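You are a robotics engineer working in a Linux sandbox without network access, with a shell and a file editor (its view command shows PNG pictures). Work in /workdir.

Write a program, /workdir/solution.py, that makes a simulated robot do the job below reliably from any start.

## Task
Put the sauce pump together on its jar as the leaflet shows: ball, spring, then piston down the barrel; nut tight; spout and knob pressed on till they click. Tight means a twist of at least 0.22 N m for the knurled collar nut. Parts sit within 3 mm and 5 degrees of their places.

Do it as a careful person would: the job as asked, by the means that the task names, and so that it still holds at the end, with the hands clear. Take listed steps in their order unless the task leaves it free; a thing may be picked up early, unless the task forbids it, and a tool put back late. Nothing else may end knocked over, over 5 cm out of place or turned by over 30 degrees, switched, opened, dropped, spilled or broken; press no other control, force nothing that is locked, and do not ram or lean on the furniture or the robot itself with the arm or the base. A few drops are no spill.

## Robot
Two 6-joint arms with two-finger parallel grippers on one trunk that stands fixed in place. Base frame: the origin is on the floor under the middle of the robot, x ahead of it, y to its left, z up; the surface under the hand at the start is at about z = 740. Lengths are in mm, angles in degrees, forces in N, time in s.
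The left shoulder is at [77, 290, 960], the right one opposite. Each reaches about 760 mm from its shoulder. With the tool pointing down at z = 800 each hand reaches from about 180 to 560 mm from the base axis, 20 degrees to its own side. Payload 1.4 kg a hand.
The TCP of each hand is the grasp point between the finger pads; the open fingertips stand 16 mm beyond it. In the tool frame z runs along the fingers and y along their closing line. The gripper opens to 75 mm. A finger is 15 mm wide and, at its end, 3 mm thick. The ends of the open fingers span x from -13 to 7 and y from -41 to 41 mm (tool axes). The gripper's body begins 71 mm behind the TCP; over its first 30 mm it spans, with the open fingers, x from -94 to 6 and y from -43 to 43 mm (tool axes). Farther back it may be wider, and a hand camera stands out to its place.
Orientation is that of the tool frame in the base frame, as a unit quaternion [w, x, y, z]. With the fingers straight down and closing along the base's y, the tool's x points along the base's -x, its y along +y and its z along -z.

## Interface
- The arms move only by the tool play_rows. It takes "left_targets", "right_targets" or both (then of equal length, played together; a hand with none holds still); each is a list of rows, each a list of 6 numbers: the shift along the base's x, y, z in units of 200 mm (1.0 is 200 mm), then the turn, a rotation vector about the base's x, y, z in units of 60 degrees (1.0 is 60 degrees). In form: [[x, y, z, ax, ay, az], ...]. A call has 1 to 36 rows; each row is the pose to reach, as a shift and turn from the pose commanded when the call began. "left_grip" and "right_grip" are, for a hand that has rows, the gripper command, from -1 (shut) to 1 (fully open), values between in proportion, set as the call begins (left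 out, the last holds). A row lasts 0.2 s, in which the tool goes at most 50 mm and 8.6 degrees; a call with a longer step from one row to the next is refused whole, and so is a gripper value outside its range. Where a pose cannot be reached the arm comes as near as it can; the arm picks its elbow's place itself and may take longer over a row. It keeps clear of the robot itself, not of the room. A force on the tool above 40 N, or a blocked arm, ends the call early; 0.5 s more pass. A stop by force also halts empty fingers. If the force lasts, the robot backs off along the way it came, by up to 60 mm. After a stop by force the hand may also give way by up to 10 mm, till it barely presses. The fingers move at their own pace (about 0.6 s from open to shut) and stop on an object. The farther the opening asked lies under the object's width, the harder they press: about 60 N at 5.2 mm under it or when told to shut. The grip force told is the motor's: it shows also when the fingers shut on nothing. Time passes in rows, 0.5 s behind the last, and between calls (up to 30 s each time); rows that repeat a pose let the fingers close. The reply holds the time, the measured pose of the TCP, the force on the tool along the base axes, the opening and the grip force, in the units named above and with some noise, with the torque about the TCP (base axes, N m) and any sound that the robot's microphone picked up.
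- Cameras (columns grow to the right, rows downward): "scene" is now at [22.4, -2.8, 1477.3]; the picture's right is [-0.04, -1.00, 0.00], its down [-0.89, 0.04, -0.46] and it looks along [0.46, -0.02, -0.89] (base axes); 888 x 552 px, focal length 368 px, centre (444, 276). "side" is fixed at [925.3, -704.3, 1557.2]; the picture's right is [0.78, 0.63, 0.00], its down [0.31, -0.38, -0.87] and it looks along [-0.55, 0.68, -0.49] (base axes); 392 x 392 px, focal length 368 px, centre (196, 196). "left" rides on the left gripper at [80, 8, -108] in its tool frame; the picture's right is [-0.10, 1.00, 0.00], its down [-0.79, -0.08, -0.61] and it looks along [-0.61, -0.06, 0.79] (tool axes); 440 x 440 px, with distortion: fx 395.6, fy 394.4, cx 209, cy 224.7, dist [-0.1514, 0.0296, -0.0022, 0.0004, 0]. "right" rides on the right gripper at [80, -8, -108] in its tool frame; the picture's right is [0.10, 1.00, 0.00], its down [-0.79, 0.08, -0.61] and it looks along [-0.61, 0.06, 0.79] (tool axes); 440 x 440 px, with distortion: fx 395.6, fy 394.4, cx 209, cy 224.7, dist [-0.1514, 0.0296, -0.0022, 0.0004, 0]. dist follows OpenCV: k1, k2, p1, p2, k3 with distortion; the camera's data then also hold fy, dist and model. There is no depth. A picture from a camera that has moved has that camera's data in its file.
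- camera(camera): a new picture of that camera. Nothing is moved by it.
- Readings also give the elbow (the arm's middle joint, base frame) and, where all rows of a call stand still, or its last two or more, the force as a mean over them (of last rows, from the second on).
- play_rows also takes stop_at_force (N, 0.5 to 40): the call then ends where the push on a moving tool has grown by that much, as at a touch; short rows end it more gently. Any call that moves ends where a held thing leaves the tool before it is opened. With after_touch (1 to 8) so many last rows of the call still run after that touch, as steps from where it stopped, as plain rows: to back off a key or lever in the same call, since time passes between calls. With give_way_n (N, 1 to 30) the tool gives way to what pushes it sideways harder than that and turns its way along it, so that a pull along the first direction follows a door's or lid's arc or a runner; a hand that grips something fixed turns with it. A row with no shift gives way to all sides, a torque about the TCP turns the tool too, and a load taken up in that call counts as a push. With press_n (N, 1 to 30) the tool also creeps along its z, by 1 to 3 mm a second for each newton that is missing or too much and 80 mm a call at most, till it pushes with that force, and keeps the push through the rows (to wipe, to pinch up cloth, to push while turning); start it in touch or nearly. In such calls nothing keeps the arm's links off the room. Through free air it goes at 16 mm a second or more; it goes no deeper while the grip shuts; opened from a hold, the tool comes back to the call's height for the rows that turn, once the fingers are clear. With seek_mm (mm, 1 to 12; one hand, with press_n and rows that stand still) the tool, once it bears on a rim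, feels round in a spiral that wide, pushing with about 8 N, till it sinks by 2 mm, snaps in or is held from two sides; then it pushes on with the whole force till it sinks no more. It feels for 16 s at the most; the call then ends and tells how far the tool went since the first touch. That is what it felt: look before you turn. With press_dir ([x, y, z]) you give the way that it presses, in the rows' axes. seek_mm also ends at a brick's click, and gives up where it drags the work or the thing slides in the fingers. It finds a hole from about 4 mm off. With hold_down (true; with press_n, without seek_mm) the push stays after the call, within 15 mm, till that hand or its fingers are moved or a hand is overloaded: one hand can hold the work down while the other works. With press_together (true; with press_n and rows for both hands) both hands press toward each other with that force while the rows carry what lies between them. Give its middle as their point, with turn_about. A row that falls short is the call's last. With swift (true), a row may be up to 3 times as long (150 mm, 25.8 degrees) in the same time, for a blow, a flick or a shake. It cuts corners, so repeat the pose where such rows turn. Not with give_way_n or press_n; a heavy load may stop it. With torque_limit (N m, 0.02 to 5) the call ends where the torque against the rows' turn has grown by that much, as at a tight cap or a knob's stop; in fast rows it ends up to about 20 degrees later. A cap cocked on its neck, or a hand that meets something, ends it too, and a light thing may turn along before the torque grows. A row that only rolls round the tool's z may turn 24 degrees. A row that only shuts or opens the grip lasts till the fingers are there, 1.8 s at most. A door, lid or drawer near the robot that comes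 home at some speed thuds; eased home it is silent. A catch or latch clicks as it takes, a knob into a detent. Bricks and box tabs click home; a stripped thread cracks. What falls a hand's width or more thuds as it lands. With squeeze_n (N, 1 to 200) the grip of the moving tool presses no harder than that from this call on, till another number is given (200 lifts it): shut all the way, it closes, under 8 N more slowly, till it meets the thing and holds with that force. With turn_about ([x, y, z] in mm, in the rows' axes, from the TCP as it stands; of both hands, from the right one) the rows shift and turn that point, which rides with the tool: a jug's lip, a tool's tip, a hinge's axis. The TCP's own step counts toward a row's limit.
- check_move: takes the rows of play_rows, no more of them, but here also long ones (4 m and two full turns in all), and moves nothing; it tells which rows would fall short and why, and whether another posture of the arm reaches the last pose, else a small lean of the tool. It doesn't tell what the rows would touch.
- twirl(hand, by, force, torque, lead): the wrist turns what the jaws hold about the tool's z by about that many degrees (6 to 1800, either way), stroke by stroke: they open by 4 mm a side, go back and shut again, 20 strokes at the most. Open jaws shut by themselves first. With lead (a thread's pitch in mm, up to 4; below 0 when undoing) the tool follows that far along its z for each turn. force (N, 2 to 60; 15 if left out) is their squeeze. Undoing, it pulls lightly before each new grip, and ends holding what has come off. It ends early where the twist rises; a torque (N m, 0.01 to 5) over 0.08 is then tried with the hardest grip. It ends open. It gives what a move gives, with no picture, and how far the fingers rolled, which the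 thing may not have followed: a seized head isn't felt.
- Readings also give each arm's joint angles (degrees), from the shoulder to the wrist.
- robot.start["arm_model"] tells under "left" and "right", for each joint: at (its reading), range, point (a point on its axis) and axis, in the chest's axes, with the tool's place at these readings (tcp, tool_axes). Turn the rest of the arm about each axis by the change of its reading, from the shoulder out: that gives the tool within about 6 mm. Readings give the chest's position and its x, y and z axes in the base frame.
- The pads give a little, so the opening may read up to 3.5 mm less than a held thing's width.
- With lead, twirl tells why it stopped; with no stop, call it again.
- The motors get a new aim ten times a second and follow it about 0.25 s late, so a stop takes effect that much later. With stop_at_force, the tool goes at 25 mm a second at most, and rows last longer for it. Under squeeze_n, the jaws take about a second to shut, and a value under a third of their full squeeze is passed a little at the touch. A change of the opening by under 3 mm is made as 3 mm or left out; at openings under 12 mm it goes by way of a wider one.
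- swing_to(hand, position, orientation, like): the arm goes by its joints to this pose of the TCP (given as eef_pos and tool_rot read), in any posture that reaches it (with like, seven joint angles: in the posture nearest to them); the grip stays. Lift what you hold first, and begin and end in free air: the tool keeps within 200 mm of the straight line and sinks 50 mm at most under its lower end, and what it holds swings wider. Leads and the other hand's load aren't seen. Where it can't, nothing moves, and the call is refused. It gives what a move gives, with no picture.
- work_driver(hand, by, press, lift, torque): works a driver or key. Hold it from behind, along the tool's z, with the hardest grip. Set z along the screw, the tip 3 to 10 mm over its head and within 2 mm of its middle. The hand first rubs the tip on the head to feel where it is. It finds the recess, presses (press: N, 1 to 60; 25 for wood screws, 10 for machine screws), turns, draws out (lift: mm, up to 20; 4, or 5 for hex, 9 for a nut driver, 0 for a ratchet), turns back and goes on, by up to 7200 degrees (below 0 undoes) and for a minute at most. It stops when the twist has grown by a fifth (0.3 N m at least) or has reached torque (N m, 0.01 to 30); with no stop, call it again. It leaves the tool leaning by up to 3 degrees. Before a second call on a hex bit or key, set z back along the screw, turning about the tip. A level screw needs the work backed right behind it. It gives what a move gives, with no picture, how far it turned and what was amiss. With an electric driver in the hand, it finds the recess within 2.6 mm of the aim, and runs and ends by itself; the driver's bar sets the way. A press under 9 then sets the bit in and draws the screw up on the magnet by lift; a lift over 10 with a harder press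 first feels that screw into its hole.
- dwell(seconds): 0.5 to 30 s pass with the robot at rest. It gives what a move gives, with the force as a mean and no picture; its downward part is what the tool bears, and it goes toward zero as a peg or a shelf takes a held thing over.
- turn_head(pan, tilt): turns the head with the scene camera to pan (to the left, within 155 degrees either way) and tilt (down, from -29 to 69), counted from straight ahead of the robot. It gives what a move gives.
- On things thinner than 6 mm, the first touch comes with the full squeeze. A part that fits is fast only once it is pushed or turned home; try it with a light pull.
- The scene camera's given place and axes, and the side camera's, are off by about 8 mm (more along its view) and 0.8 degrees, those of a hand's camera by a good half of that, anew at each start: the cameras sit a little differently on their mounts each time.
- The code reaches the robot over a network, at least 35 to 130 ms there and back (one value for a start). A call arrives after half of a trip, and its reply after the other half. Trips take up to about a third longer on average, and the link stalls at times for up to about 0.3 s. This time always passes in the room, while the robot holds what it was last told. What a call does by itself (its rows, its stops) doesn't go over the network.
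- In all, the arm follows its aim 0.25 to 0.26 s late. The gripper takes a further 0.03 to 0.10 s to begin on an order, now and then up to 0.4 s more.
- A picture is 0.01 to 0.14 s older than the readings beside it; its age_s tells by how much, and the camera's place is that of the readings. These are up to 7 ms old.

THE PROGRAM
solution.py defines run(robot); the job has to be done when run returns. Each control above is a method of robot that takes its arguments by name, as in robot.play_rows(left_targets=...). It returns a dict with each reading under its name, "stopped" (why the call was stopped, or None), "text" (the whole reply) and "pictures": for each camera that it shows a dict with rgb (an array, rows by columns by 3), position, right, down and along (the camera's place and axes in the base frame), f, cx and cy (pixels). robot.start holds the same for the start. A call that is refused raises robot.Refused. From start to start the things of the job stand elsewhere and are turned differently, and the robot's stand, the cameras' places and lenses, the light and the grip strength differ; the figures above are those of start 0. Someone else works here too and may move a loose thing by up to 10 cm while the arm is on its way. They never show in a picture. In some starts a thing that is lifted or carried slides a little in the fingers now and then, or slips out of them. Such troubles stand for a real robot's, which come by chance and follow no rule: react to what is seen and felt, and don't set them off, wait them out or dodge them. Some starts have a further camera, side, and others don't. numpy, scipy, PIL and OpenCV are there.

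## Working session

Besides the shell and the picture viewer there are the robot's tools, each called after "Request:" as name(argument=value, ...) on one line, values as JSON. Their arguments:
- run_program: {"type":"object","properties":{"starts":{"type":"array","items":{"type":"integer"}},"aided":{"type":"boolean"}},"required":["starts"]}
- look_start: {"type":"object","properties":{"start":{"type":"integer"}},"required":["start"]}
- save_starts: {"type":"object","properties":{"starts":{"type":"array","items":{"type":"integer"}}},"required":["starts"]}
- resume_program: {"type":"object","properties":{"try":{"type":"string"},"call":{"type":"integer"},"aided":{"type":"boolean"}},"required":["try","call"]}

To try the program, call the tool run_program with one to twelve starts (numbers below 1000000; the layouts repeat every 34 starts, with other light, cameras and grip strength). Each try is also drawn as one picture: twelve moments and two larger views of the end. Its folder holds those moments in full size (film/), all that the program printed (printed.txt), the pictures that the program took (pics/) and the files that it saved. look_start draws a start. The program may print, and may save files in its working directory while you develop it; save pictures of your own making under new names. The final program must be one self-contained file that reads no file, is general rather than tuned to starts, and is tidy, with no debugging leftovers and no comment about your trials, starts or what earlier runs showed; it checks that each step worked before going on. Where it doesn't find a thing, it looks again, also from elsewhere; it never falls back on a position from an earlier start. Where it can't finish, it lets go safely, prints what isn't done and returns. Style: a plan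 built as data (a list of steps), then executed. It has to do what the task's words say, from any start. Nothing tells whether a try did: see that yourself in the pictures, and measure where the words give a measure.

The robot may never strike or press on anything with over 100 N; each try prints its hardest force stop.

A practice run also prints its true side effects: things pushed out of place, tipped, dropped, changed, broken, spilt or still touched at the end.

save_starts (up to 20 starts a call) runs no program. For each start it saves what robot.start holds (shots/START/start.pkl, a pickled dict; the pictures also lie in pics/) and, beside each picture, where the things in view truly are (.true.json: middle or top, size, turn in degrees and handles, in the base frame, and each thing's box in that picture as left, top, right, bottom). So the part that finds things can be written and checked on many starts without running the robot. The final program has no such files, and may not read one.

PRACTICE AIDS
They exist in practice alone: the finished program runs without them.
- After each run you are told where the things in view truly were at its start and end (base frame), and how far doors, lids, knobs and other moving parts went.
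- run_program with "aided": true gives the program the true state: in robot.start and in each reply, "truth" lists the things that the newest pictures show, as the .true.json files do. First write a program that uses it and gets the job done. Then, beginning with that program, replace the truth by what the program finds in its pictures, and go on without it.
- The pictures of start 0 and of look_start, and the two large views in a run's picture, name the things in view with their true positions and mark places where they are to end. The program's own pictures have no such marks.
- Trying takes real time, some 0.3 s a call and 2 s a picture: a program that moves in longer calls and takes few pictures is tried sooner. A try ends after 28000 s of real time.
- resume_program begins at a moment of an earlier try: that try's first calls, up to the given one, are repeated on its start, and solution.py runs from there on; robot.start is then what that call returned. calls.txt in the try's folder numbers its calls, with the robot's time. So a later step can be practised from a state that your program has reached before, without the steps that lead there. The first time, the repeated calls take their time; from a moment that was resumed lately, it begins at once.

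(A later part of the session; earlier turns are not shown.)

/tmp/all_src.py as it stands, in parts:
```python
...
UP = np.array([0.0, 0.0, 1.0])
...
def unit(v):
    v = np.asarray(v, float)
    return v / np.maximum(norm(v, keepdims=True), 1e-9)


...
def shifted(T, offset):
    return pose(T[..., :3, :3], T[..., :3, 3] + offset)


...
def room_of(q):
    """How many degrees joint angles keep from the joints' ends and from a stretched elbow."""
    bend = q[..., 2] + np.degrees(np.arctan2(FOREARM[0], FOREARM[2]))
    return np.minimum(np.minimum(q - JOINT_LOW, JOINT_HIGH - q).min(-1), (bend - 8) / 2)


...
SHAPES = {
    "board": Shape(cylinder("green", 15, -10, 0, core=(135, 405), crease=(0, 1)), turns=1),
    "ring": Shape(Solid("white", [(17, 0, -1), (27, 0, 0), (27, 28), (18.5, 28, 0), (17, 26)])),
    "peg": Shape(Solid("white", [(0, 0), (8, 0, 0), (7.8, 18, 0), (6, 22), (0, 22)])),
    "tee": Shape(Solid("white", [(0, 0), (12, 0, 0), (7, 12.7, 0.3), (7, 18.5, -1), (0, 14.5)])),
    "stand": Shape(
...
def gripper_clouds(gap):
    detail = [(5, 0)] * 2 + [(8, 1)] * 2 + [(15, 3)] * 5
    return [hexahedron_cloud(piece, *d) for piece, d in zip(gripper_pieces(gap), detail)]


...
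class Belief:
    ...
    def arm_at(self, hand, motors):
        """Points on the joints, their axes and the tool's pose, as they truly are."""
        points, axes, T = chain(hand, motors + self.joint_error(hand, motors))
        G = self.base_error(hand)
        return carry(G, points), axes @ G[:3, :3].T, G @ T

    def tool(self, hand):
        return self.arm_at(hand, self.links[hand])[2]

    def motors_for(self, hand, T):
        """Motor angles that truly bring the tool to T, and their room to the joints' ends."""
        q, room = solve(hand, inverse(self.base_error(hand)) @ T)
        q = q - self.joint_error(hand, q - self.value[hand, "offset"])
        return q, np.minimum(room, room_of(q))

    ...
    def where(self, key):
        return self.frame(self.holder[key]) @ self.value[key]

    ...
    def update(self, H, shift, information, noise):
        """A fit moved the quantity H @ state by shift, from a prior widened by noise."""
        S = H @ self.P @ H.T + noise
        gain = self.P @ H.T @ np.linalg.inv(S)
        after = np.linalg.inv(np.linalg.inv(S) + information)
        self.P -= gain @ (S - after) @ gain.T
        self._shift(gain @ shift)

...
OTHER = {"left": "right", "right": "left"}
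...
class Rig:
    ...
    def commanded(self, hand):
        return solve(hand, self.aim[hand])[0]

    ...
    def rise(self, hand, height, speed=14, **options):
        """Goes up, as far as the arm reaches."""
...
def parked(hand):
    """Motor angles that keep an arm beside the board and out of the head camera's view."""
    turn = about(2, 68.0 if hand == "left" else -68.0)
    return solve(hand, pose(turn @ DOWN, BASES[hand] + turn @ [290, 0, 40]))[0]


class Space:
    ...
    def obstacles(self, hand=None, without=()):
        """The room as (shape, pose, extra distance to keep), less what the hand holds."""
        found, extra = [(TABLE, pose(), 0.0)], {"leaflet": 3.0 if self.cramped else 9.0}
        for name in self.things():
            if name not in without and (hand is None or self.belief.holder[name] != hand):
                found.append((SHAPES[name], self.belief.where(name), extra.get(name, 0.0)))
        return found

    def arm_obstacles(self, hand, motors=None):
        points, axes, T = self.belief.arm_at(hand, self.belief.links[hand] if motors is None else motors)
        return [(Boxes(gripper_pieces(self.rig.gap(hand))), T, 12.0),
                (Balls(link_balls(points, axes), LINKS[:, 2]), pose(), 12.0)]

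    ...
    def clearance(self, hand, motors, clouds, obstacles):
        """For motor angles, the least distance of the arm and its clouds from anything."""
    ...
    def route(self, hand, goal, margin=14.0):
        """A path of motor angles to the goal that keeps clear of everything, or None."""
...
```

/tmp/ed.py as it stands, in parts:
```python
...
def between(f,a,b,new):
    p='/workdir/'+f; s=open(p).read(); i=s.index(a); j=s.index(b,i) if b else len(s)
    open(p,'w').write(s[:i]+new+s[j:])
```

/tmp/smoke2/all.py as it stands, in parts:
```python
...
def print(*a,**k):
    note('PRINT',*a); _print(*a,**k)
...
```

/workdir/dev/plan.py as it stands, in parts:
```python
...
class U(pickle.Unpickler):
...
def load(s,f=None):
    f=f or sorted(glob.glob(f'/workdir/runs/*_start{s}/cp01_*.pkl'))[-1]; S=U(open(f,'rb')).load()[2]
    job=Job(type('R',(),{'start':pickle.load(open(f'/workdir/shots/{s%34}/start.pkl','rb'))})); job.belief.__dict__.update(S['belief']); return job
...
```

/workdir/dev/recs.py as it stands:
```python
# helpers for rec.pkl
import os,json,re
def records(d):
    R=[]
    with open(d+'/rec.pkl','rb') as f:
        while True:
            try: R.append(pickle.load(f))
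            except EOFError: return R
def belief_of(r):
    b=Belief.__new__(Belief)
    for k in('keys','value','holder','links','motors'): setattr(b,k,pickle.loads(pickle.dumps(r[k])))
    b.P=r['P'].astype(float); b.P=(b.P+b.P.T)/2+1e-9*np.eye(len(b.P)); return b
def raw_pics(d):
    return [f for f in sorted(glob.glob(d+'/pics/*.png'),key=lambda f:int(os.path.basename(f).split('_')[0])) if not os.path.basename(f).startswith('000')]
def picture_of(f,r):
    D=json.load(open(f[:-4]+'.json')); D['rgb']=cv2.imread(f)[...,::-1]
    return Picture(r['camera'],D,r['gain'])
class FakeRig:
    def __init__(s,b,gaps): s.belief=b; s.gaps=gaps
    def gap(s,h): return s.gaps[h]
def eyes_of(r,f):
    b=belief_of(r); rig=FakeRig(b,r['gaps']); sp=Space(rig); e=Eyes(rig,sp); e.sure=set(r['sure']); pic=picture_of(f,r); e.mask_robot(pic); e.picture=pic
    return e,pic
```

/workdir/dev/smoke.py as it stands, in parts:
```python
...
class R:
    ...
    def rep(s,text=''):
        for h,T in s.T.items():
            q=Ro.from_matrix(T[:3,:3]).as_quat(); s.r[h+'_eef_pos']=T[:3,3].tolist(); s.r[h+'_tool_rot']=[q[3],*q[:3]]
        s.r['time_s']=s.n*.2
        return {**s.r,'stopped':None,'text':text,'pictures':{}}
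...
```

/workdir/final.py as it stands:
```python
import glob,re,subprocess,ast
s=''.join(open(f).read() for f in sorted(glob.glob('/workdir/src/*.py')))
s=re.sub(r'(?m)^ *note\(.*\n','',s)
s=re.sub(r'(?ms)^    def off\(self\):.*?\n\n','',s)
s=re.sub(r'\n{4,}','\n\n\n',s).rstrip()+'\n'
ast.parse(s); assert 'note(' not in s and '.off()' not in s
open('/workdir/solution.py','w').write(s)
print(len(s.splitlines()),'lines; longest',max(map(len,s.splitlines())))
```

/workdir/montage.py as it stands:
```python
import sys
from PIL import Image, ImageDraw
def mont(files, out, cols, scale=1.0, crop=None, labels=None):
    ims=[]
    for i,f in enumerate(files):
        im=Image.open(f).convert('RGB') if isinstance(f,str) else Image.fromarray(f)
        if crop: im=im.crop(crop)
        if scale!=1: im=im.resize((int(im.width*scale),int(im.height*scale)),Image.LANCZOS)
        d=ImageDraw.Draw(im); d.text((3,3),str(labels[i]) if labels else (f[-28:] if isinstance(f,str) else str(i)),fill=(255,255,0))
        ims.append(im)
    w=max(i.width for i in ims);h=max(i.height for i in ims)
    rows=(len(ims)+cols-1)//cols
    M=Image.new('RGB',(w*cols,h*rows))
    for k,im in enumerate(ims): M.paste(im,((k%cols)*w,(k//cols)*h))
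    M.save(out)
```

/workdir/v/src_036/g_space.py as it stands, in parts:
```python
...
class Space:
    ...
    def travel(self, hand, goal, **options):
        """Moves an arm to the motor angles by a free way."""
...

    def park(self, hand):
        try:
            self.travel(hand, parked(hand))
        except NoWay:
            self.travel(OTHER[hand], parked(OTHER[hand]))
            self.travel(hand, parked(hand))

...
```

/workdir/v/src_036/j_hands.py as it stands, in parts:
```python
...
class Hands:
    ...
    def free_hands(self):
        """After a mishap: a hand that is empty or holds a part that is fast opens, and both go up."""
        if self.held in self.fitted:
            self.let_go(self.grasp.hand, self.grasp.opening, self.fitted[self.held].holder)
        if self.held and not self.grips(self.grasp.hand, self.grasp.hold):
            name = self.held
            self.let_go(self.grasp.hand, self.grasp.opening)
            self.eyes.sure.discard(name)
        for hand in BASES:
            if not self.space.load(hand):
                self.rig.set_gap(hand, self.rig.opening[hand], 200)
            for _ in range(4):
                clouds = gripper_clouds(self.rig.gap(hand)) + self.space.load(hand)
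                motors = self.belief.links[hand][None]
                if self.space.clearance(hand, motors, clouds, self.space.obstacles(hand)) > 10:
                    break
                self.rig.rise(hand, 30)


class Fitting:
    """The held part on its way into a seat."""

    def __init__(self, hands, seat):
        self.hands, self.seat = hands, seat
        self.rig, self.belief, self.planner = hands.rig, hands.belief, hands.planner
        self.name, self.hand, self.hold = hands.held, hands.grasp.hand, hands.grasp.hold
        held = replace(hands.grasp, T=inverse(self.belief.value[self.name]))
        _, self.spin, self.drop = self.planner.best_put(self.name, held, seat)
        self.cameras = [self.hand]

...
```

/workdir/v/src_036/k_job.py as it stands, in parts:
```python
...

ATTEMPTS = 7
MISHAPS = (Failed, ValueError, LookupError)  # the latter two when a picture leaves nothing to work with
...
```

```bash
cd /workdir && sed -n '279,290p' runs/036_start209/calls.txt | cut -c1-160; cat > /tmp/b.py <<'EOF'
exec(open('/workdir/dev/plan.py').read().split("if __name__")[0]); exec(open('/workdir/dev/recs.py').read())
np.set_printoptions(precision=1,suppress=True,linewidth=200)
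for s,run in ((209,'036'),(175,'032')):
    f=glob.glob(f'runs/{run}_start{s}/cp06_*')[0]
    job=load(s,f); b=job.belief; S=U(open(f,'rb')).load()[2]; job.rig.__dict__.update(S['rig'])
    sp=job.space; h='left'; q=job.rig.commanded(h); print(q,room_of(q),b.tool(h).round(2))
    clouds=gripper_clouds(job.rig.gap(h)); obst=sp.obstacles(h)+sp.arm_obstacles('right')
    print('gap',job.rig.gap(h),'clear',sp.clearance(h,q[None],clouds,obst),[ (n,sp.clearance(h,q[None],clouds,[(SHAPES[n],b.where(n),0)])) for n in ('piston','jar','barrel','lid')], sp.clearance(h,q[None],clouds,[]))
    T=b.arm_at(h,q)[2]; back=-T[:3,2]
    for off in (50*UP,50*back,110*UP,110*unit(back+UP),170*unit(back+UP)):
        q2,room=b.motors_for(h,shifted(T,off)); print(off,room,sp.clearance(h,np.linspace(q,q2,12),clouds,obst))
    for m in (14,22,6): print(m,sp.route(h,parked(h),m))
EOF
python3 /tmp/b.py
```

```text
279 511.7 s camera
280 512.6 s camera
281 513.8 s camera
282 523.7 s check_move
283 527.6 s play_rows
284 533.2 s play_rows
285 534.8 s play_rows
286 536.3 s play_rows
287 537.1 s play_rows
288 537.2 s camera
289 541.4 s check_move
290 542.5 s play_rows
[ -43.2    8.1   46.6 -128.6   -7.    -0.3] 38.386527644464735 [[ -0.2   0.8   0.6 384. ]
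 [  0.2   0.7  -0.7 -34. ]
 [ -1.    0.   -0.3 944. ]
 [  0.    0.    0.    1. ]]
gap 24.5 clear [4.7] [('piston', array([4.7])), ('jar', array([25.])), ('barrel', array([25.])), ('lid', array([25.]))] [25.]
[ 0.  0. 50.] 44.37922136264705 [ 4.7  4.6  4.6  4.5  4.4  4.4  4.4  5.5  7.2 10.5 14.6 19.1]
[-31.3  36.4  14. ] 29.39059107282418 [ 4.7  4.7  4.7  5.3  7.3 10.2 13.7 17.4 21.4 25.  25.  25. ]
[  0.   0. 110.] 49.52104420939941 [ 4.7  4.4  4.2  4.3  9.3 18.3 24.3 25.  25.  25.  25.  25. ]
[-43.1  50.   88. ] 37.85851246260878 [ 4.7  4.4  4.1  6.6 13.1 20.4 25.  25.  25.  25.  25.  25. ]
[-66.6  77.3 136. ] 42.69057517731452 [ 4.7  3.7  4.5 14.  25.  25.  25.  25.  25.  25.  25.  25. ]
14 None
22 None
6 None
[ -42.8   12.4   51.8 -146.    -8.    -0. ] 31.983530680557863 [[ -0.1   0.8   0.6 379.8]
 [  0.1   0.6  -0.8 -31.5]
 [ -1.    0.   -0.1 942.2]
 [  0.    0.    0.    1. ]]
gap 24.6 clear [4.9] [('piston', array([4.9])), ('jar', array([25.])), ('barrel', array([25.])), ('lid', array([25.]))] [25.]
[ 0.  0. 50.] 37.39740612119143 [ 4.9  4.8  4.7  4.7  4.6  4.6  4.5  5.2  7.1 10.2 13.4 11.9]
[-32.   37.8   7.2] 22.082827909534345 [ 4.9  4.8  4.7  5.8  8.2 11.4 15.1 19.  23.1 25.  25.  25. ]
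[  0.   0. 110.] 45.89310429195016 [ 4.9  4.5  4.3  4.   8.  10.3  8.9  9.2  9.7 12.1 13.4 16.3]
[-46.5  54.9  83.2] 28.006772666895138 [ 4.9  4.4  4.4  7.2 14.  21.4 25.  25.  25.  25.  25.  25. ]
[-71.8  84.9 128.6] 31.26879090213643 [ 4.9  3.6  4.6 15.  25.  25.  25.  25.  25.  25.  25.  25. ]
14 None
22 None
6 None
```

```bash
cd /workdir && cat > /tmp/e.py <<'EOF'
exec(open('/workdir/dev/ed.py').read())
rep('src/g_space.py','''    def park(self, hand):
        try:
            self.travel(hand, parked(hand))
        except NoWay:
            self.travel(OTHER[hand], parked(OTHER[hand]))
''','''    def back_off(self, hand):
        """Lifts a hand until it is no longer close to anything."""
        for _ in range(4):
            clouds = gripper_clouds(self.rig.gap(hand)) + self.load(hand)
            if self.clearance(hand, self.belief.links[hand][None], clouds, self.obstacles(hand)) > 10:
                break
            self.rig.rise(hand, 30)

    def park(self, hand):
        try:
            self.travel(hand, parked(hand))
        except NoWay:
            self.back_off(hand)
            self.travel(OTHER[hand], parked(OTHER[hand]))
''')
between('src/j_hands.py','''            for _ in range(4):
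                clouds = gripper_clouds(self.rig.gap(hand)) + self.space.load(hand)''','''

class Fitting''','''            self.space.back_off(hand)
''')
rep('src/k_job.py','ATTEMPTS = 7','ATTEMPTS = 8')
EOF
python3 /tmp/e.py; ./build.sh dev/hooks.py; sed -n '/def free_hands/,/^class Fitting/p' src/j_hands.py; timeout 500 python3 dev/smoke.py 5 $PWD/runs/032_start175/cp01_*.pkl 2>&1 | tail -8
```

```text
    def free_hands(self):
        """After a mishap: a hand that is empty or holds a part that is fast opens, and both go up."""
        if self.held in self.fitted:
            self.let_go(self.grasp.hand, self.grasp.opening, self.fitted[self.held].holder)
        if self.held and not self.grips(self.grasp.hand, self.grasp.hold):
            name = self.held
            self.let_go(self.grasp.hand, self.grasp.opening)
            self.eyes.sure.discard(name)
        for hand in BASES:
            if not self.space.load(hand):
                self.rig.set_gap(hand, self.rig.opening[hand], 200)
            self.space.back_off(hand)


class Fitting:
== lid left 0.7 lean 10.0 w 42.6 to jar;== barrel left 2.04 lean 28.0 w 42 to lid;== ball left 1.31 lean 20.0 w 15 to barrel;== spring left 0.36 lean 20.0 w 23 to barrel;== piston left 1.57 lean 88.0 w 12 to barrel;== bush right 7.41 lean 58.0 w 41 to barrel;== nut right 1.65 lean 15.0 w 55.8 to lid;== strokes left lean 35.0 150.0 height 9.0;== spout right 1.69 lean 15.0 w 25.7 to piston;== knob right 1.88 lean 20.0 w 35.8 to spout;END t 436.5 real 29;
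The pump is together.
```

```bash
cd /workdir && python3 final.py && cp solution.py v/fallback_final.py && python3 -c "import ast;ast.parse(open('solution.py').read())" && grep -n "traceback\|note\b" solution.py; head -30 solution.py
```

```text
3026 lines; longest 116
"""Assembles the sauce pump on its jar with two arms.

Every part has a geometric model. Fitting the models to the pictures feeds one
Kalman filter that holds the parts' poses together with the errors of the arms'
joints and of the cameras' mounts. Grasps and paths are planned against that
estimate, and PLAN, at the end of the file, lists the steps.
Lengths are in mm, angles in degrees, forces in N.
"""
import functools
import itertools
from dataclasses import dataclass, replace

import cv2
import numpy as np
from scipy.spatial import ConvexHull
from scipy.spatial.transform import Rotation

TABLE_Z = 740.0
BOARD_Z = 750.0
UP = np.array([0.0, 0.0, 1.0])
RAD = np.pi / 180


class Failed(Exception):
    """A step did not work this time; it may be tried again."""


class NoWay(Failed):
    """An arm cannot get there as things stand; nothing has moved."""
```

Request:
run_program(starts=[216,219,221,223,225,228,229,232,233,235,243,244], aided=false)

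```text
start 216: the program ran to its end; ended at 968 s after 525 calls; force stops 0; side effects: none; picture: runs/037_start216/film.png
truly, at the start (base frame, mm): sauce pump jar middle [405.0, -50.0, 810.0], turned -121.0 degrees; pump lid middle [543.0, 369.0, 766.0], turned -173.0 degrees; pump barrel middle [522.0, 146.0, 805.0], turned -113.0 degrees; steel valve ball middle [415.0, 160.0, 772.0], turned -90.0 degrees; pump spring middle [440.0, 337.0, 782.0], turned -112.0 degrees; pump piston middle [635.0, -224.0, 793.0], turned 106.0 degrees; yellow guide bush middle [636.0, -52.0, 762.0], turned 68.0 degrees; knurled collar nut middle [395.0, -261.0, 765.0], turned 163.0 degrees; pump spout middle [546.0, -324.0, 779.0], turned -70.0 degrees; brown pump knob middle [555.0, -233.0, 760.0], turned 60.0 degrees; green pump board middle [495.0, 0.0, 759.0], turned -90.0 degrees
truly, at the end (base frame, mm): sauce pump jar middle [405.0, -50.0, 810.0], turned -121.0 degrees; pump lid middle [405.0, -50.0, 878.0], turned 58.0 degrees; pump barrel middle [405.0, -50.0, 849.0], turned -134.0 degrees; pump piston middle [404.0, -50.0, 925.0], turned 133.0 degrees; yellow guide bush middle [404.0, -50.0, 910.0], turned 81.0 degrees; knurled collar nut middle [405.0, -50.0, 898.0], turned -171.0 degrees; pump spout middle [368.0, -28.0, 971.0], turned -121.0 degrees; brown pump knob middle [404.0, -50.0, 993.0], turned 89.0 degrees
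set the nut on the lid's neck: the nut is not where it was
The pump is together.

start 219: the program ran to its end; ended at 518 s after 311 calls; force stops 0; side effects: none; picture: runs/037_start219/film.png
truly, at the start (base frame, mm): sauce pump jar middle [430.0, 116.0, 810.0], turned 180.0 degrees; pump lid middle [376.0, 522.0, 766.0], turned -169.0 degrees; pump barrel middle [221.0, 226.0, 805.0], turned 39.0 degrees; steel valve ball middle [260.0, 306.0, 772.0], turned -87.0 degrees; pump spring middle [483.0, 318.0, 782.0], turned 108.0 degrees; pump piston middle [471.0, -68.0, 793.0], turned 145.0 degrees; yellow guide bush middle [317.0, 285.0, 762.0], turned -151.0 degrees; knurled collar nut middle [221.0, -133.0, 765.0], turned -143.0 degrees; pump spout middle [419.0, -169.0, 779.0], turned -67.0 degrees; brown pump knob middle [457.0, -230.0, 760.0], turned -87.0 degrees; green pump board middle [349.0, 151.0, 759.0], turned -87.0 degrees
truly, at the end (base frame, mm): sauce pump jar middle [430.0, 116.0, 810.0], turned 180.0 degrees; pump lid middle [429.0, 116.0, 878.0], turned 180.0 degrees; pump barrel middle [429.0, 115.0, 849.0], turned 69.0 degrees; pump spring middle [483.0, 318.0, 782.0], turned 108.0 degrees; pump piston middle [471.0, -68.0, 793.0], turned 145.0 degrees; yellow guide bush middle [317.0, 285.0, 762.0], turned -151.0 degrees; knurled collar nut middle [221.0, -133.0, 765.0], turned -143.0 degrees; pump spout middle [419.0, -169.0, 779.0], turned -67.0 degrees; brown pump knob middle [457.0, -230.0, 760.0], turned -87.0 degrees
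hang the barrel in the lid: the left arm was stopped: out of reach
put the ball down the barrel: the ball was not heard to land
put the ball down the barrel: the fingers did not close on the ball
put the ball down the barrel: the fingers did not close on the ball
put the ball down the barrel: the fingers did not close on the ball
put the ball down the barrel: the fingers did not close on the ball
put the ball down the barrel: the fingers did not close on the ball
put the ball down the barrel: the fingers did not close on the ball
put the ball down the barrel: the fingers did not close on the ball
not done: put the ball down the barrel; put the spring down the barrel; put the piston down the barrel; slide the bush down the rod; set the nut on the lid's neck; screw the nut tight; press the spout on, over the label; press the knob on; take the hands away

start 221: the program ran to its end; ended at 1000 s after 538 calls; force stops 0; side effects: none; picture: runs/037_start221/film.png
truly, at the start (base frame, mm): sauce pump jar middle [397.0, 14.0, 810.0], turned 35.0 degrees; pump lid middle [553.0, 293.0, 766.0], turned 120.0 degrees; pump barrel middle [357.0, 275.0, 805.0], turned -7.0 degrees; steel valve ball middle [365.0, 160.0, 772.0], turned -90.0 degrees; pump spring middle [591.0, 92.0, 782.0], turned 167.0 degrees; pump piston middle [579.0, -170.0, 793.0], turned -88.0 degrees; yellow guide bush middle [436.0, -128.0, 762.0], turned -35.0 degrees; knurled collar nut middle [326.0, -337.0, 765.0], turned 168.0 degrees; pump spout middle [496.0, -324.0, 779.0], turned -70.0 degrees; brown pump knob middle [297.0, -235.0, 760.0], turned -149.0 degrees; green pump board middle [445.0, 0.0, 759.0], turned -90.0 degrees
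truly, at the end (base frame, mm): sauce pump jar middle [397.0, 14.0, 810.0], turned 35.0 degrees; pump lid middle [397.0, 14.0, 878.0], turned 34.0 degrees; pump barrel middle [397.0, 14.0, 849.0], turned -51.0 degrees; pump spring middle [396.0, 13.0, 850.0], turned 150.0 degrees; pump piston middle [396.0, 13.0, 925.0], turned -58.0 degrees; yellow guide bush middle [397.0, 13.0, 910.0], turned -17.0 degrees; knurled collar nut middle [397.0, 14.0, 898.0], turned -161.0 degrees; pump spout middle [420.0, -21.0, 971.0], turned 35.0 degrees; brown pump knob middle [396.0, 13.0, 993.0], turned -143.0 degrees
The pump is together.

start 223: the program ran to its end; ended at 922 s after 497 calls; force stops 0; side effects: none; picture: runs/037_start223/film.png
truly, at the start (base frame, mm): sauce pump jar middle [401.0, -82.0, 810.0], turned 22.0 degrees; pump lid middle [568.0, 252.0, 766.0], turned -129.0 degrees; pump barrel middle [491.0, 127.0, 805.0], turned 139.0 degrees; steel valve ball middle [390.0, 75.0, 772.0], turned -92.0 degrees; pump spring middle [429.0, 182.0, 782.0], turned -7.0 degrees; pump piston middle [594.0, -67.0, 793.0], turned 30.0 degrees; yellow guide bush middle [577.0, -264.0, 762.0], turned 93.0 degrees; knurled collar nut middle [382.0, -362.0, 765.0], turned 117.0 degrees; pump spout middle [506.0, -413.0, 779.0], turned -72.0 degrees; brown pump knob middle [491.0, -329.0, 760.0], turned 176.0 degrees
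truly, at the end (base frame, mm): sauce pump jar middle [401.0, -82.0, 810.0], turned 22.0 degrees; pump lid middle [401.0, -82.0, 878.0], turned -159.0 degrees; pump barrel middle [401.0, -82.0, 849.0], turned 119.0 degrees; pump piston middle [401.0, -82.0, 925.0], turned 22.0 degrees; yellow guide bush middle [401.0, -82.0, 910.0], turned 118.0 degrees; knurled collar nut middle [401.0, -82.0, 898.0], turned 158.0 degrees; pump spout middle [417.0, -121.0, 971.0], turned 22.0 degrees; brown pump knob middle [401.0, -82.0, 993.0], turned -145.0 degrees
The pump is together.

start 225: the program ran to its end; ended at 922 s after 502 calls; force stops 0; side effects: none; picture: runs/037_start225/film.png
truly, at the start (base frame, mm): sauce pump jar middle [326.0, 228.0, 810.0], turned 14.0 degrees; pump lid middle [351.0, 484.0, 766.0], turned -55.0 degrees; pump barrel middle [325.0, 364.0, 805.0], turned 83.0 degrees; steel valve ball middle [268.0, 341.0, 772.0], turned -90.0 degrees; pump spring middle [223.0, 126.0, 782.0], turned -90.0 degrees; pump piston middle [293.0, 7.0, 793.0], turned -138.0 degrees; yellow guide bush middle [478.0, 174.0, 762.0], turned 21.0 degrees; knurled collar nut middle [219.0, -86.0, 765.0], turned -81.0 degrees; pump spout middle [401.0, -143.0, 779.0], turned -70.0 degrees; brown pump knob middle [365.0, -221.0, 760.0], turned 18.0 degrees; green pump board middle [349.0, 181.0, 759.0], turned -90.0 degrees; sauce pump leaflet middle [669.0, 348.0, 873.0], turned -76.0 degrees
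truly, at the end (base frame, mm): sauce pump jar middle [326.0, 228.0, 810.0], turned 14.0 degrees; pump lid middle [326.0, 228.0, 878.0], turned -167.0 degrees; pump barrel middle [326.0, 228.0, 849.0], turned 38.0 degrees; pump spring middle [326.0, 227.0, 850.0], turned -54.0 degrees; pump piston middle [327.0, 228.0, 925.0], turned -105.0 degrees; yellow guide bush middle [326.0, 228.0, 910.0], turned 53.0 degrees; knurled collar nut middle [326.0, 228.0, 898.0], turned 144.0 degrees; pump spout middle [337.0, 187.0, 971.0], turned 14.0 degrees; brown pump knob middle [327.0, 228.0, 993.0], turned 62.0 degrees
lay the lid on the jar: the left arm was stopped: stopped in row 6 (left hand): the held thing left the tool; the commanded pose is now the measured one
hang the barrel in the lid: the left arm was stopped: stopped in row 6 (left hand): the held thing left the tool; the commanded pose is now the measured one
The pump is together.

start 228: the program ran to its end; ended at 1007 s after 545 calls; force stops 0; side effects: none; picture: runs/037_start228/film.png
truly, at the start (base frame, mm): sauce pump jar middle [515.0, -68.0, 810.0], turned 103.0 degrees; pump lid middle [447.0, 260.0, 766.0], turned 104.0 degrees; pump barrel middle [289.0, 246.0, 805.0], turned -157.0 degrees; steel valve ball middle [348.0, 100.0, 772.0], turned -88.0 degrees; pump spring middle [446.0, 104.0, 782.0], turned 172.0 degrees; pump piston middle [444.0, -227.0, 793.0], turned 109.0 degrees; yellow guide bush middle [560.0, -253.0, 762.0], turned 21.0 degrees; knurled collar nut middle [305.0, -351.0, 765.0], turned 35.0 degrees; pump spout middle [496.0, -379.0, 779.0], turned -68.0 degrees; brown pump knob middle [308.0, -429.0, 760.0], turned -64.0 degrees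; green pump board middle [433.0, -57.0, 759.0], turned -88.0 degrees
truly, at the end (base frame, mm): sauce pump jar middle [515.0, -68.0, 810.0], turned 103.0 degrees; pump lid middle [516.0, -68.0, 878.0], turned 103.0 degrees; pump barrel middle [515.0, -69.0, 849.0], turned 163.0 degrees; pump piston middle [514.0, -69.0, 925.0], turned 119.0 degrees; yellow guide bush middle [515.0, -69.0, 910.0], turned 42.0 degrees; knurled collar nut middle [516.0, -68.0, 898.0], turned 85.0 degrees; pump spout middle [555.0, -60.0, 971.0], turned 102.0 degrees; brown pump knob middle [514.0, -69.0, 993.0], turned 9.0 degrees
The pump is together.

start 229: the program ran to its end; ended at 530 s after 311 calls; force stops 0; side effects: none; picture: runs/037_start229/film.png
truly, at the start (base frame, mm): sauce pump jar middle [466.0, 106.0, 810.0], turned -98.0 degrees; pump lid middle [435.0, 422.0, 766.0], turned -73.0 degrees; pump barrel middle [434.0, -87.0, 805.0], turned -84.0 degrees; steel valve ball middle [316.0, 198.0, 772.0], turned -87.0 degrees; pump spring middle [262.0, 283.0, 782.0], turned 142.0 degrees; pump piston middle [317.0, -156.0, 793.0], turned 164.0 degrees; yellow guide bush middle [536.0, -18.0, 762.0], turned -179.0 degrees; knurled collar nut middle [538.0, -188.0, 765.0], turned -87.0 degrees; pump spout middle [469.0, -279.0, 779.0], turned -67.0 degrees; brown pump knob middle [363.0, -268.0, 760.0], turned 22.0 degrees; green pump board middle [403.0, 42.0, 759.0], turned -87.0 degrees
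truly, at the end (base frame, mm): sauce pump jar middle [466.0, 106.0, 810.0], turned -98.0 degrees; pump lid middle [467.0, 107.0, 878.0], turned -98.0 degrees; pump barrel middle [466.0, 106.0, 849.0], turned -57.0 degrees; pump spring middle [262.0, 283.0, 782.0], turned 142.0 degrees; pump piston middle [317.0, -156.0, 793.0], turned 164.0 degrees; yellow guide bush middle [536.0, -18.0, 762.0], turned -179.0 degrees; knurled collar nut middle [538.0, -188.0, 765.0], turned -87.0 degrees; pump spout middle [469.0, -279.0, 779.0], turned -67.0 degrees; brown pump knob middle [363.0, -268.0, 760.0], turned 22.0 degrees
put the ball down the barrel: the ball was not heard to land
put the ball down the barrel: the fingers did not close on the ball
put the ball down the barrel: the fingers did not close on the ball
put the ball down the barrel: the fingers did not close on the ball
put the ball down the barrel: the fingers did not close on the ball
put the ball down the barrel: the fingers did not close on the ball
put the ball down the barrel: the fingers did not close on the ball
put the ball down the barrel: the fingers did not close on the ball
not done: put the ball down the barrel; put the spring down the barrel; put the piston down the barrel; slide the bush down the rod; set the nut on the lid's neck; screw the nut tight; press the spout on, over the label; press the knob on; take the hands away

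start 232: the program ran to its end; ended at 962 s after 514 calls; force stops 0; side effects: none; picture: runs/037_start232/film.png
truly, at the start (base frame, mm): sauce pump jar middle [383.0, 98.0, 810.0], turned -72.0 degrees; pump lid middle [368.0, 440.0, 766.0], turned 45.0 degrees; pump barrel middle [395.0, 240.0, 805.0], turned -136.0 degrees; steel valve ball middle [265.0, 210.0, 772.0], turned -90.0 degrees; pump spring middle [223.0, 68.0, 782.0], turned 160.0 degrees; pump piston middle [357.0, -61.0, 793.0], turned -67.0 degrees; yellow guide bush middle [294.0, -45.0, 762.0], turned -126.0 degrees; knurled collar nut middle [409.0, -189.0, 765.0], turned -97.0 degrees; pump spout middle [396.0, -274.0, 779.0], turned -70.0 degrees; brown pump knob middle [222.0, -260.0, 760.0], turned -100.0 degrees; green pump board middle [345.0, 50.0, 759.0], turned -90.0 degrees
truly, at the end (base frame, mm): sauce pump jar middle [383.0, 98.0, 810.0], turned -72.0 degrees; pump lid middle [383.0, 98.0, 878.0], turned -72.0 degrees; pump barrel middle [384.0, 98.0, 849.0], turned -155.0 degrees; pump spring middle [384.0, 99.0, 850.0], turned 177.0 degrees; pump piston middle [384.0, 98.0, 925.0], turned -49.0 degrees; yellow guide bush middle [384.0, 98.0, 910.0], turned -96.0 degrees; knurled collar nut middle [383.0, 98.0, 898.0], turned -90.0 degrees; pump spout middle [344.0, 85.0, 971.0], turned -72.0 degrees; brown pump knob middle [384.0, 98.0, 993.0], turned -45.0 degrees
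The pump is together.

start 233: the program ran to its end; ended at 517 s after 301 calls; force stops 0; side effects: none; picture: runs/037_start233/film.png
truly, at the start (base frame, mm): sauce pump jar middle [386.0, 19.0, 810.0], turned 38.0 degrees; pump lid middle [452.0, 335.0, 766.0], turned 60.0 degrees; pump barrel middle [203.0, 188.0, 805.0], turned 140.0 degrees; steel valve ball middle [268.0, 230.0, 772.0], turned -89.0 degrees; pump spring middle [200.0, 82.0, 782.0], turned 15.0 degrees; pump piston middle [495.0, 105.0, 793.0], turned -71.0 degrees; yellow guide bush middle [320.0, 223.0, 762.0], turned 93.0 degrees; knurled collar nut middle [233.0, -211.0, 765.0], turned -61.0 degrees; pump spout middle [403.0, -253.0, 779.0], turned -69.0 degrees; brown pump knob middle [451.0, -320.0, 760.0], turned 96.0 degrees; green pump board middle [349.0, 71.0, 759.0], turned -89.0 degrees; sauce pump leaflet middle [674.0, 360.0, 873.0], turned -95.0 degrees
truly, at the end (base frame, mm): sauce pump jar middle [386.0, 19.0, 810.0], turned 38.0 degrees; pump lid middle [386.0, 19.0, 878.0], turned 38.0 degrees; pump barrel middle [386.0, 18.0, 849.0], turned 112.0 degrees; pump spring middle [200.0, 82.0, 782.0], turned 15.0 degrees; pump piston middle [495.0, 105.0, 793.0], turned -71.0 degrees; yellow guide bush middle [320.0, 223.0, 762.0], turned 93.0 degrees; knurled collar nut middle [233.0, -211.0, 765.0], turned -61.0 degrees; pump spout middle [403.0, -253.0, 779.0], turned -69.0 degrees; brown pump knob middle [451.0, -320.0, 760.0], turned 96.0 degrees
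put the ball down the barrel: the ball was not heard to land
put the ball down the barrel: the fingers did not close on the ball
put the ball down the barrel: the fingers did not close on the ball
put the ball down the barrel: the fingers did not close on the ball
put the ball down the barrel: the fingers did not close on the ball
put the ball down the barrel: the fingers did not close on the ball
put the ball down the barrel: the fingers did not close on the ball
put the ball down the barrel: the fingers did not close on the ball
not done: put the ball down the barrel; put the spring down the barrel; put the piston down the barrel; slide the bush down the rod; set the nut on the lid's neck; screw the nut tight; press the spout on, over the label; press the knob on; take the hands away

start 235: the program ran to its end; ended at 504 s after 288 calls; force stops 0; side effects: none; picture: runs/037_start235/film.png
truly, at the start (base frame, mm): sauce pump jar middle [356.0, -47.0, 810.0], turned -66.0 degrees; pump lid middle [506.0, 276.0, 766.0], turned 51.0 degrees; pump barrel middle [278.0, 206.0, 805.0], turned 120.0 degrees; steel valve ball middle [327.0, 147.0, 772.0], turned -89.0 degrees; pump spring middle [353.0, 272.0, 782.0], turned -16.0 degrees; pump piston middle [510.0, -130.0, 793.0], turned 165.0 degrees; yellow guide bush middle [394.0, 149.0, 762.0], turned -81.0 degrees; knurled collar nut middle [348.0, -298.0, 765.0], turned -77.0 degrees; pump spout middle [467.0, -335.0, 779.0], turned -69.0 degrees; brown pump knob middle [420.0, -241.0, 760.0], turned -16.0 degrees; green pump board middle [410.0, -11.0, 759.0], turned -89.0 degrees
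truly, at the end (base frame, mm): sauce pump jar middle [356.0, -47.0, 810.0], turned -66.0 degrees; pump lid middle [356.0, -46.0, 878.0], turned -66.0 degrees; pump barrel middle [357.0, -46.0, 849.0], turned 97.0 degrees; pump spring middle [353.0, 272.0, 782.0], turned -16.0 degrees; pump piston middle [510.0, -130.0, 793.0], turned 165.0 degrees; yellow guide bush middle [394.0, 149.0, 762.0], turned -81.0 degrees; knurled collar nut middle [348.0, -298.0, 765.0], turned -77.0 degrees; pump spout middle [467.0, -335.0, 779.0], turned -69.0 degrees; brown pump knob middle [420.0, -241.0, 760.0], turned -16.0 degrees
put the ball down the barrel: the ball was not heard to land
put the ball down the barrel: the fingers did not close on the ball
put the ball down the barrel: the fingers did not close on the ball
put the ball down the barrel: the fingers did not close on the ball
put the ball down the barrel: the fingers did not close on the ball
put the ball down the barrel: the fingers did not close on the ball
put the ball down the barrel: the fingers did not close on the ball
put the ball down the barrel: the fingers did not close on the ball
not done: put the ball down the barrel; put the spring down the barrel; put the piston down the barrel; slide the bush down the rod; set the nut on the lid's neck; screw the nut tight; press the spout on, over the label; press the knob on; take the hands away

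start 243: the program ran to its end; ended at 975 s after 531 calls; force stops 0; side effects: none; picture: runs/037_start243/film.png
truly, at the start (base frame, mm): sauce pump jar middle [389.0, -40.0, 810.0], turned 166.0 degrees; pump lid middle [374.0, 419.0, 766.0], turned 102.0 degrees; pump barrel middle [482.0, 311.0, 805.0], turned -101.0 degrees; steel valve ball middle [266.0, 215.0, 772.0], turned -91.0 degrees; pump spring middle [480.0, 209.0, 782.0], turned 176.0 degrees; pump piston middle [531.0, 171.0, 776.0], turned 16.0 degrees; yellow guide bush middle [181.0, 36.0, 756.0], turned 1.0 degrees; knurled collar nut middle [198.0, -275.0, 765.0], turned 180.0 degrees; pump spout middle [391.0, -271.0, 779.0], turned -71.0 degrees; brown pump knob middle [279.0, -342.0, 760.0], turned -147.0 degrees; green pump board middle [344.0, 54.0, 759.0], turned -91.0 degrees
truly, at the end (base frame, mm): sauce pump jar middle [389.0, -40.0, 810.0], turned 166.0 degrees; pump lid middle [389.0, -40.0, 878.0], turned -15.0 degrees; pump barrel middle [390.0, -40.0, 849.0], turned -146.0 degrees; pump spring middle [391.0, -40.0, 850.0], turned 148.0 degrees; pump piston middle [390.0, -40.0, 925.0], turned -24.0 degrees; yellow guide bush middle [390.0, -40.0, 910.0], turned -71.0 degrees; knurled collar nut middle [389.0, -40.0, 898.0], turned 75.0 degrees; pump spout middle [400.0, 0.0, 971.0], turned 166.0 degrees; brown pump knob middle [390.0, -40.0, 993.0], turned -60.0 degrees
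The pump is together.

start 244: the program ran to its end; ended at 990 s after 537 calls; force stops 0; side effects: none; picture: runs/037_start244/film.png
truly, at the start (base frame, mm): sauce pump jar middle [441.0, -7.0, 810.0], turned 121.0 degrees; pump lid middle [482.0, 423.0, 766.0], turned 12.0 degrees; pump barrel middle [469.0, 118.0, 805.0], turned -143.0 degrees; steel valve ball middle [268.0, 234.0, 772.0], turned -90.0 degrees; pump spring middle [213.0, 375.0, 782.0], turned -119.0 degrees; pump piston middle [238.0, 119.0, 793.0], turned -61.0 degrees; yellow guide bush middle [183.0, -39.0, 756.0], turned 63.0 degrees; knurled collar nut middle [273.0, -296.0, 765.0], turned 136.0 degrees; pump spout middle [396.0, -251.0, 779.0], turned -70.0 degrees; brown pump knob middle [391.0, -327.0, 760.0], turned -22.0 degrees; green pump board middle [347.0, 74.0, 759.0], turned -90.0 degrees
truly, at the end (base frame, mm): sauce pump jar middle [441.0, -7.0, 810.0], turned 121.0 degrees; pump lid middle [441.0, -7.0, 878.0], turned -60.0 degrees; pump barrel middle [441.0, -6.0, 849.0], turned -162.0 degrees; pump spring middle [442.0, -6.0, 850.0], turned 92.0 degrees; pump piston middle [441.0, -6.0, 925.0], turned -89.0 degrees; yellow guide bush middle [441.0, -7.0, 910.0], turned -102.0 degrees; knurled collar nut middle [441.0, -7.0, 898.0], turned -144.0 degrees; pump spout middle [476.0, 16.0, 971.0], turned 123.0 degrees; brown pump knob middle [441.0, -6.0, 993.0], turned 21.0 degrees
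lay the lid on the jar: the left arm was stopped: stopped in row 7 (left hand): the held thing left the tool; the commanded pose is now the measured one
The pump is together.
```

View /workdir/runs/037_start219/film.png

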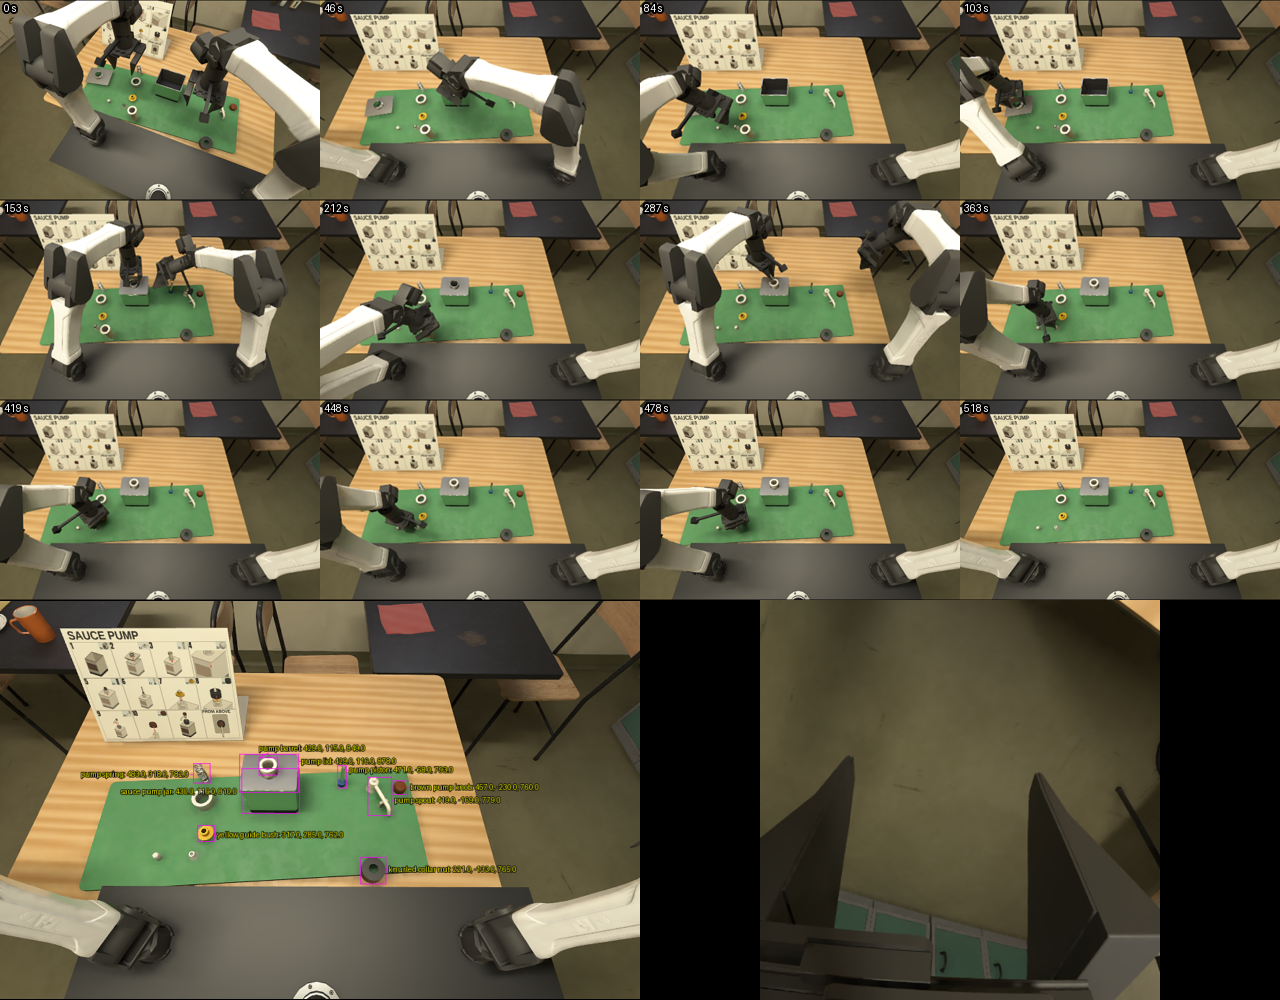

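```bash
cd /workdir; ls runs/037_start219 runs/037_start219/pics | head -120 | tr '\n' ' '; echo; grep -c thud runs/03[0-6]_*/log.txt | tr '\n' ' '; grep -h "thud" runs/036*/log.txt | cut -c1-200 | head -20
```

```text
runs/037_start219: calls.txt film film.png pics printed.txt solution.py  runs/037_start219/pics: 000_left.json 000_left.png 000_right.json 000_right.png 000_scene.json 000_scene.png 000_side.json 000_side.png 007_scene.json 007_scene.png 011_left.json 011_left.png 015_left.json 015_left.png 024_right.json 024_right.png 028_right.json 028_right.png 031_right.json 031_right.png 035_right.json 035_right.png 039_right.json 039_right.png 047_left.json 047_left.png 050_left.json 050_left.png 054_left.json 054_left.png 058_left.json 058_left.png 059_scene.json 059_scene.png 064_left.json 064_left.png 066_left.json 066_left.png 071_left.json 071_left.png 080_left.json 080_left.png 081_right.json 081_right.png 089_left.json 089_left.png 090_right.json 090_right.png 097_left.json 097_left.png 098_right.json 098_right.png 106_left.json 106_left.png 107_right.json 107_right.png 112_left.json 112_left.png 113_right.json 113_right.png 114_scene.json 114_scene.png 122_left.json 122_left.png 124_left.json 124_left.png 128_scene.json 128_scene.png 135_left.json 135_left.png 137_left.json 137_left.png 144_left.json 144_left.png 151_left.json 151_left.png 152_right.json 152_right.png 159_left.json 159_left.png 160_right.json 160_right.png 170_left.json 170_left.png 171_right.json 171_right.png 172_scene.json 172_scene.png 180_left.json 180_left.png 183_left.json 183_left.png 187_left.json 187_left.png 194_left.json 194_left.png 195_right.json 195_right.png 198_left.json 198_left.png 199_right.json 199_right.png 211_left.json 211_left.png 212_scene.json 212_scene.png 217_left.json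 217_left.png 219_left.json 219_left.png 226_scene.json 
runs/030_start136/log.txt:1 runs/030_start141/log.txt:1 runs/030_start142/log.txt:1 runs/030_start144/log.txt:1 runs/030_start145/log.txt:0 runs/030_start150/log.txt:1 runs/030_start158/log.txt:1 runs/030_start168/log.txt:1 runs/032_start175/log.txt:1 runs/032_start176/log.txt:1 runs/032_start179/log.txt:1 runs/032_start192/log.txt:1 runs/036_start171/log.txt:1 runs/036_start173/log.txt:1 runs/036_start174/log.txt:1 runs/036_start180/log.txt:1 runs/036_start190/log.txt:1 runs/036_start193/log.txt:1 runs/036_start197/log.txt:1 runs/036_start209/log.txt:1 [168] REPLY play_rows None heard: thud
[184] REPLY play_rows None heard: thud
[161] REPLY play_rows None heard: thud
[144] REPLY play_rows None heard: thud
[176] REPLY play_rows None heard: thud
[163] REPLY play_rows None heard: thud
[178] REPLY play_rows None heard: thud
[183] REPLY play_rows None heard: thud
```

```bash
cd /workdir && sed -n '186,222p' runs/037_start219/calls.txt | tr '\n' ';'; python3 -c "
from montage import mont
import glob
fs=['runs/037_start219/pics/%s.png'%n for n in '187_left 194_left 195_right 198_left 199_right 211_left 217_left 219_left'.split()]
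mont(fs,'v/m.png',4,0.75)"; grep -h "STEP 3" -A14 runs/030_start145/log.txt | cut -c1-160
```

```text
186 325.4 s play_rows;187 325.4 s camera;188 327.5 s play_rows;189 327.6 s camera;190 331.1 s play_rows;191 333.8 s play_rows;192 334.8 s play_rows;193 336.5 s play_rows;194 337.3 s play_rows;195 337.4 s camera;196 338.9 s check_move;197 342.5 s play_rows;198 342.5 s camera;199 344.4 s check_move;200 347.7 s play_rows;201 347.7 s camera;202 348.9 s check_move;203 351.4 s play_rows;204 352.2 s play_rows;205 352.2 s camera;206 354.3 s play_rows;207 354.3 s camera;208 357.7 s play_rows;209 360.3 s play_rows;210 363.0 s play_rows;211 364.0 s play_rows;212 365.8 s play_rows;213 366.5 s play_rows;214 366.6 s camera;215 368.2 s check_move;216 371.1 s play_rows;217 371.2 s camera;218 373.0 s check_move;219 376.4 s play_rows;220 376.4 s camera;221 377.5 s check_move;222 380.5 s play_rows;
```

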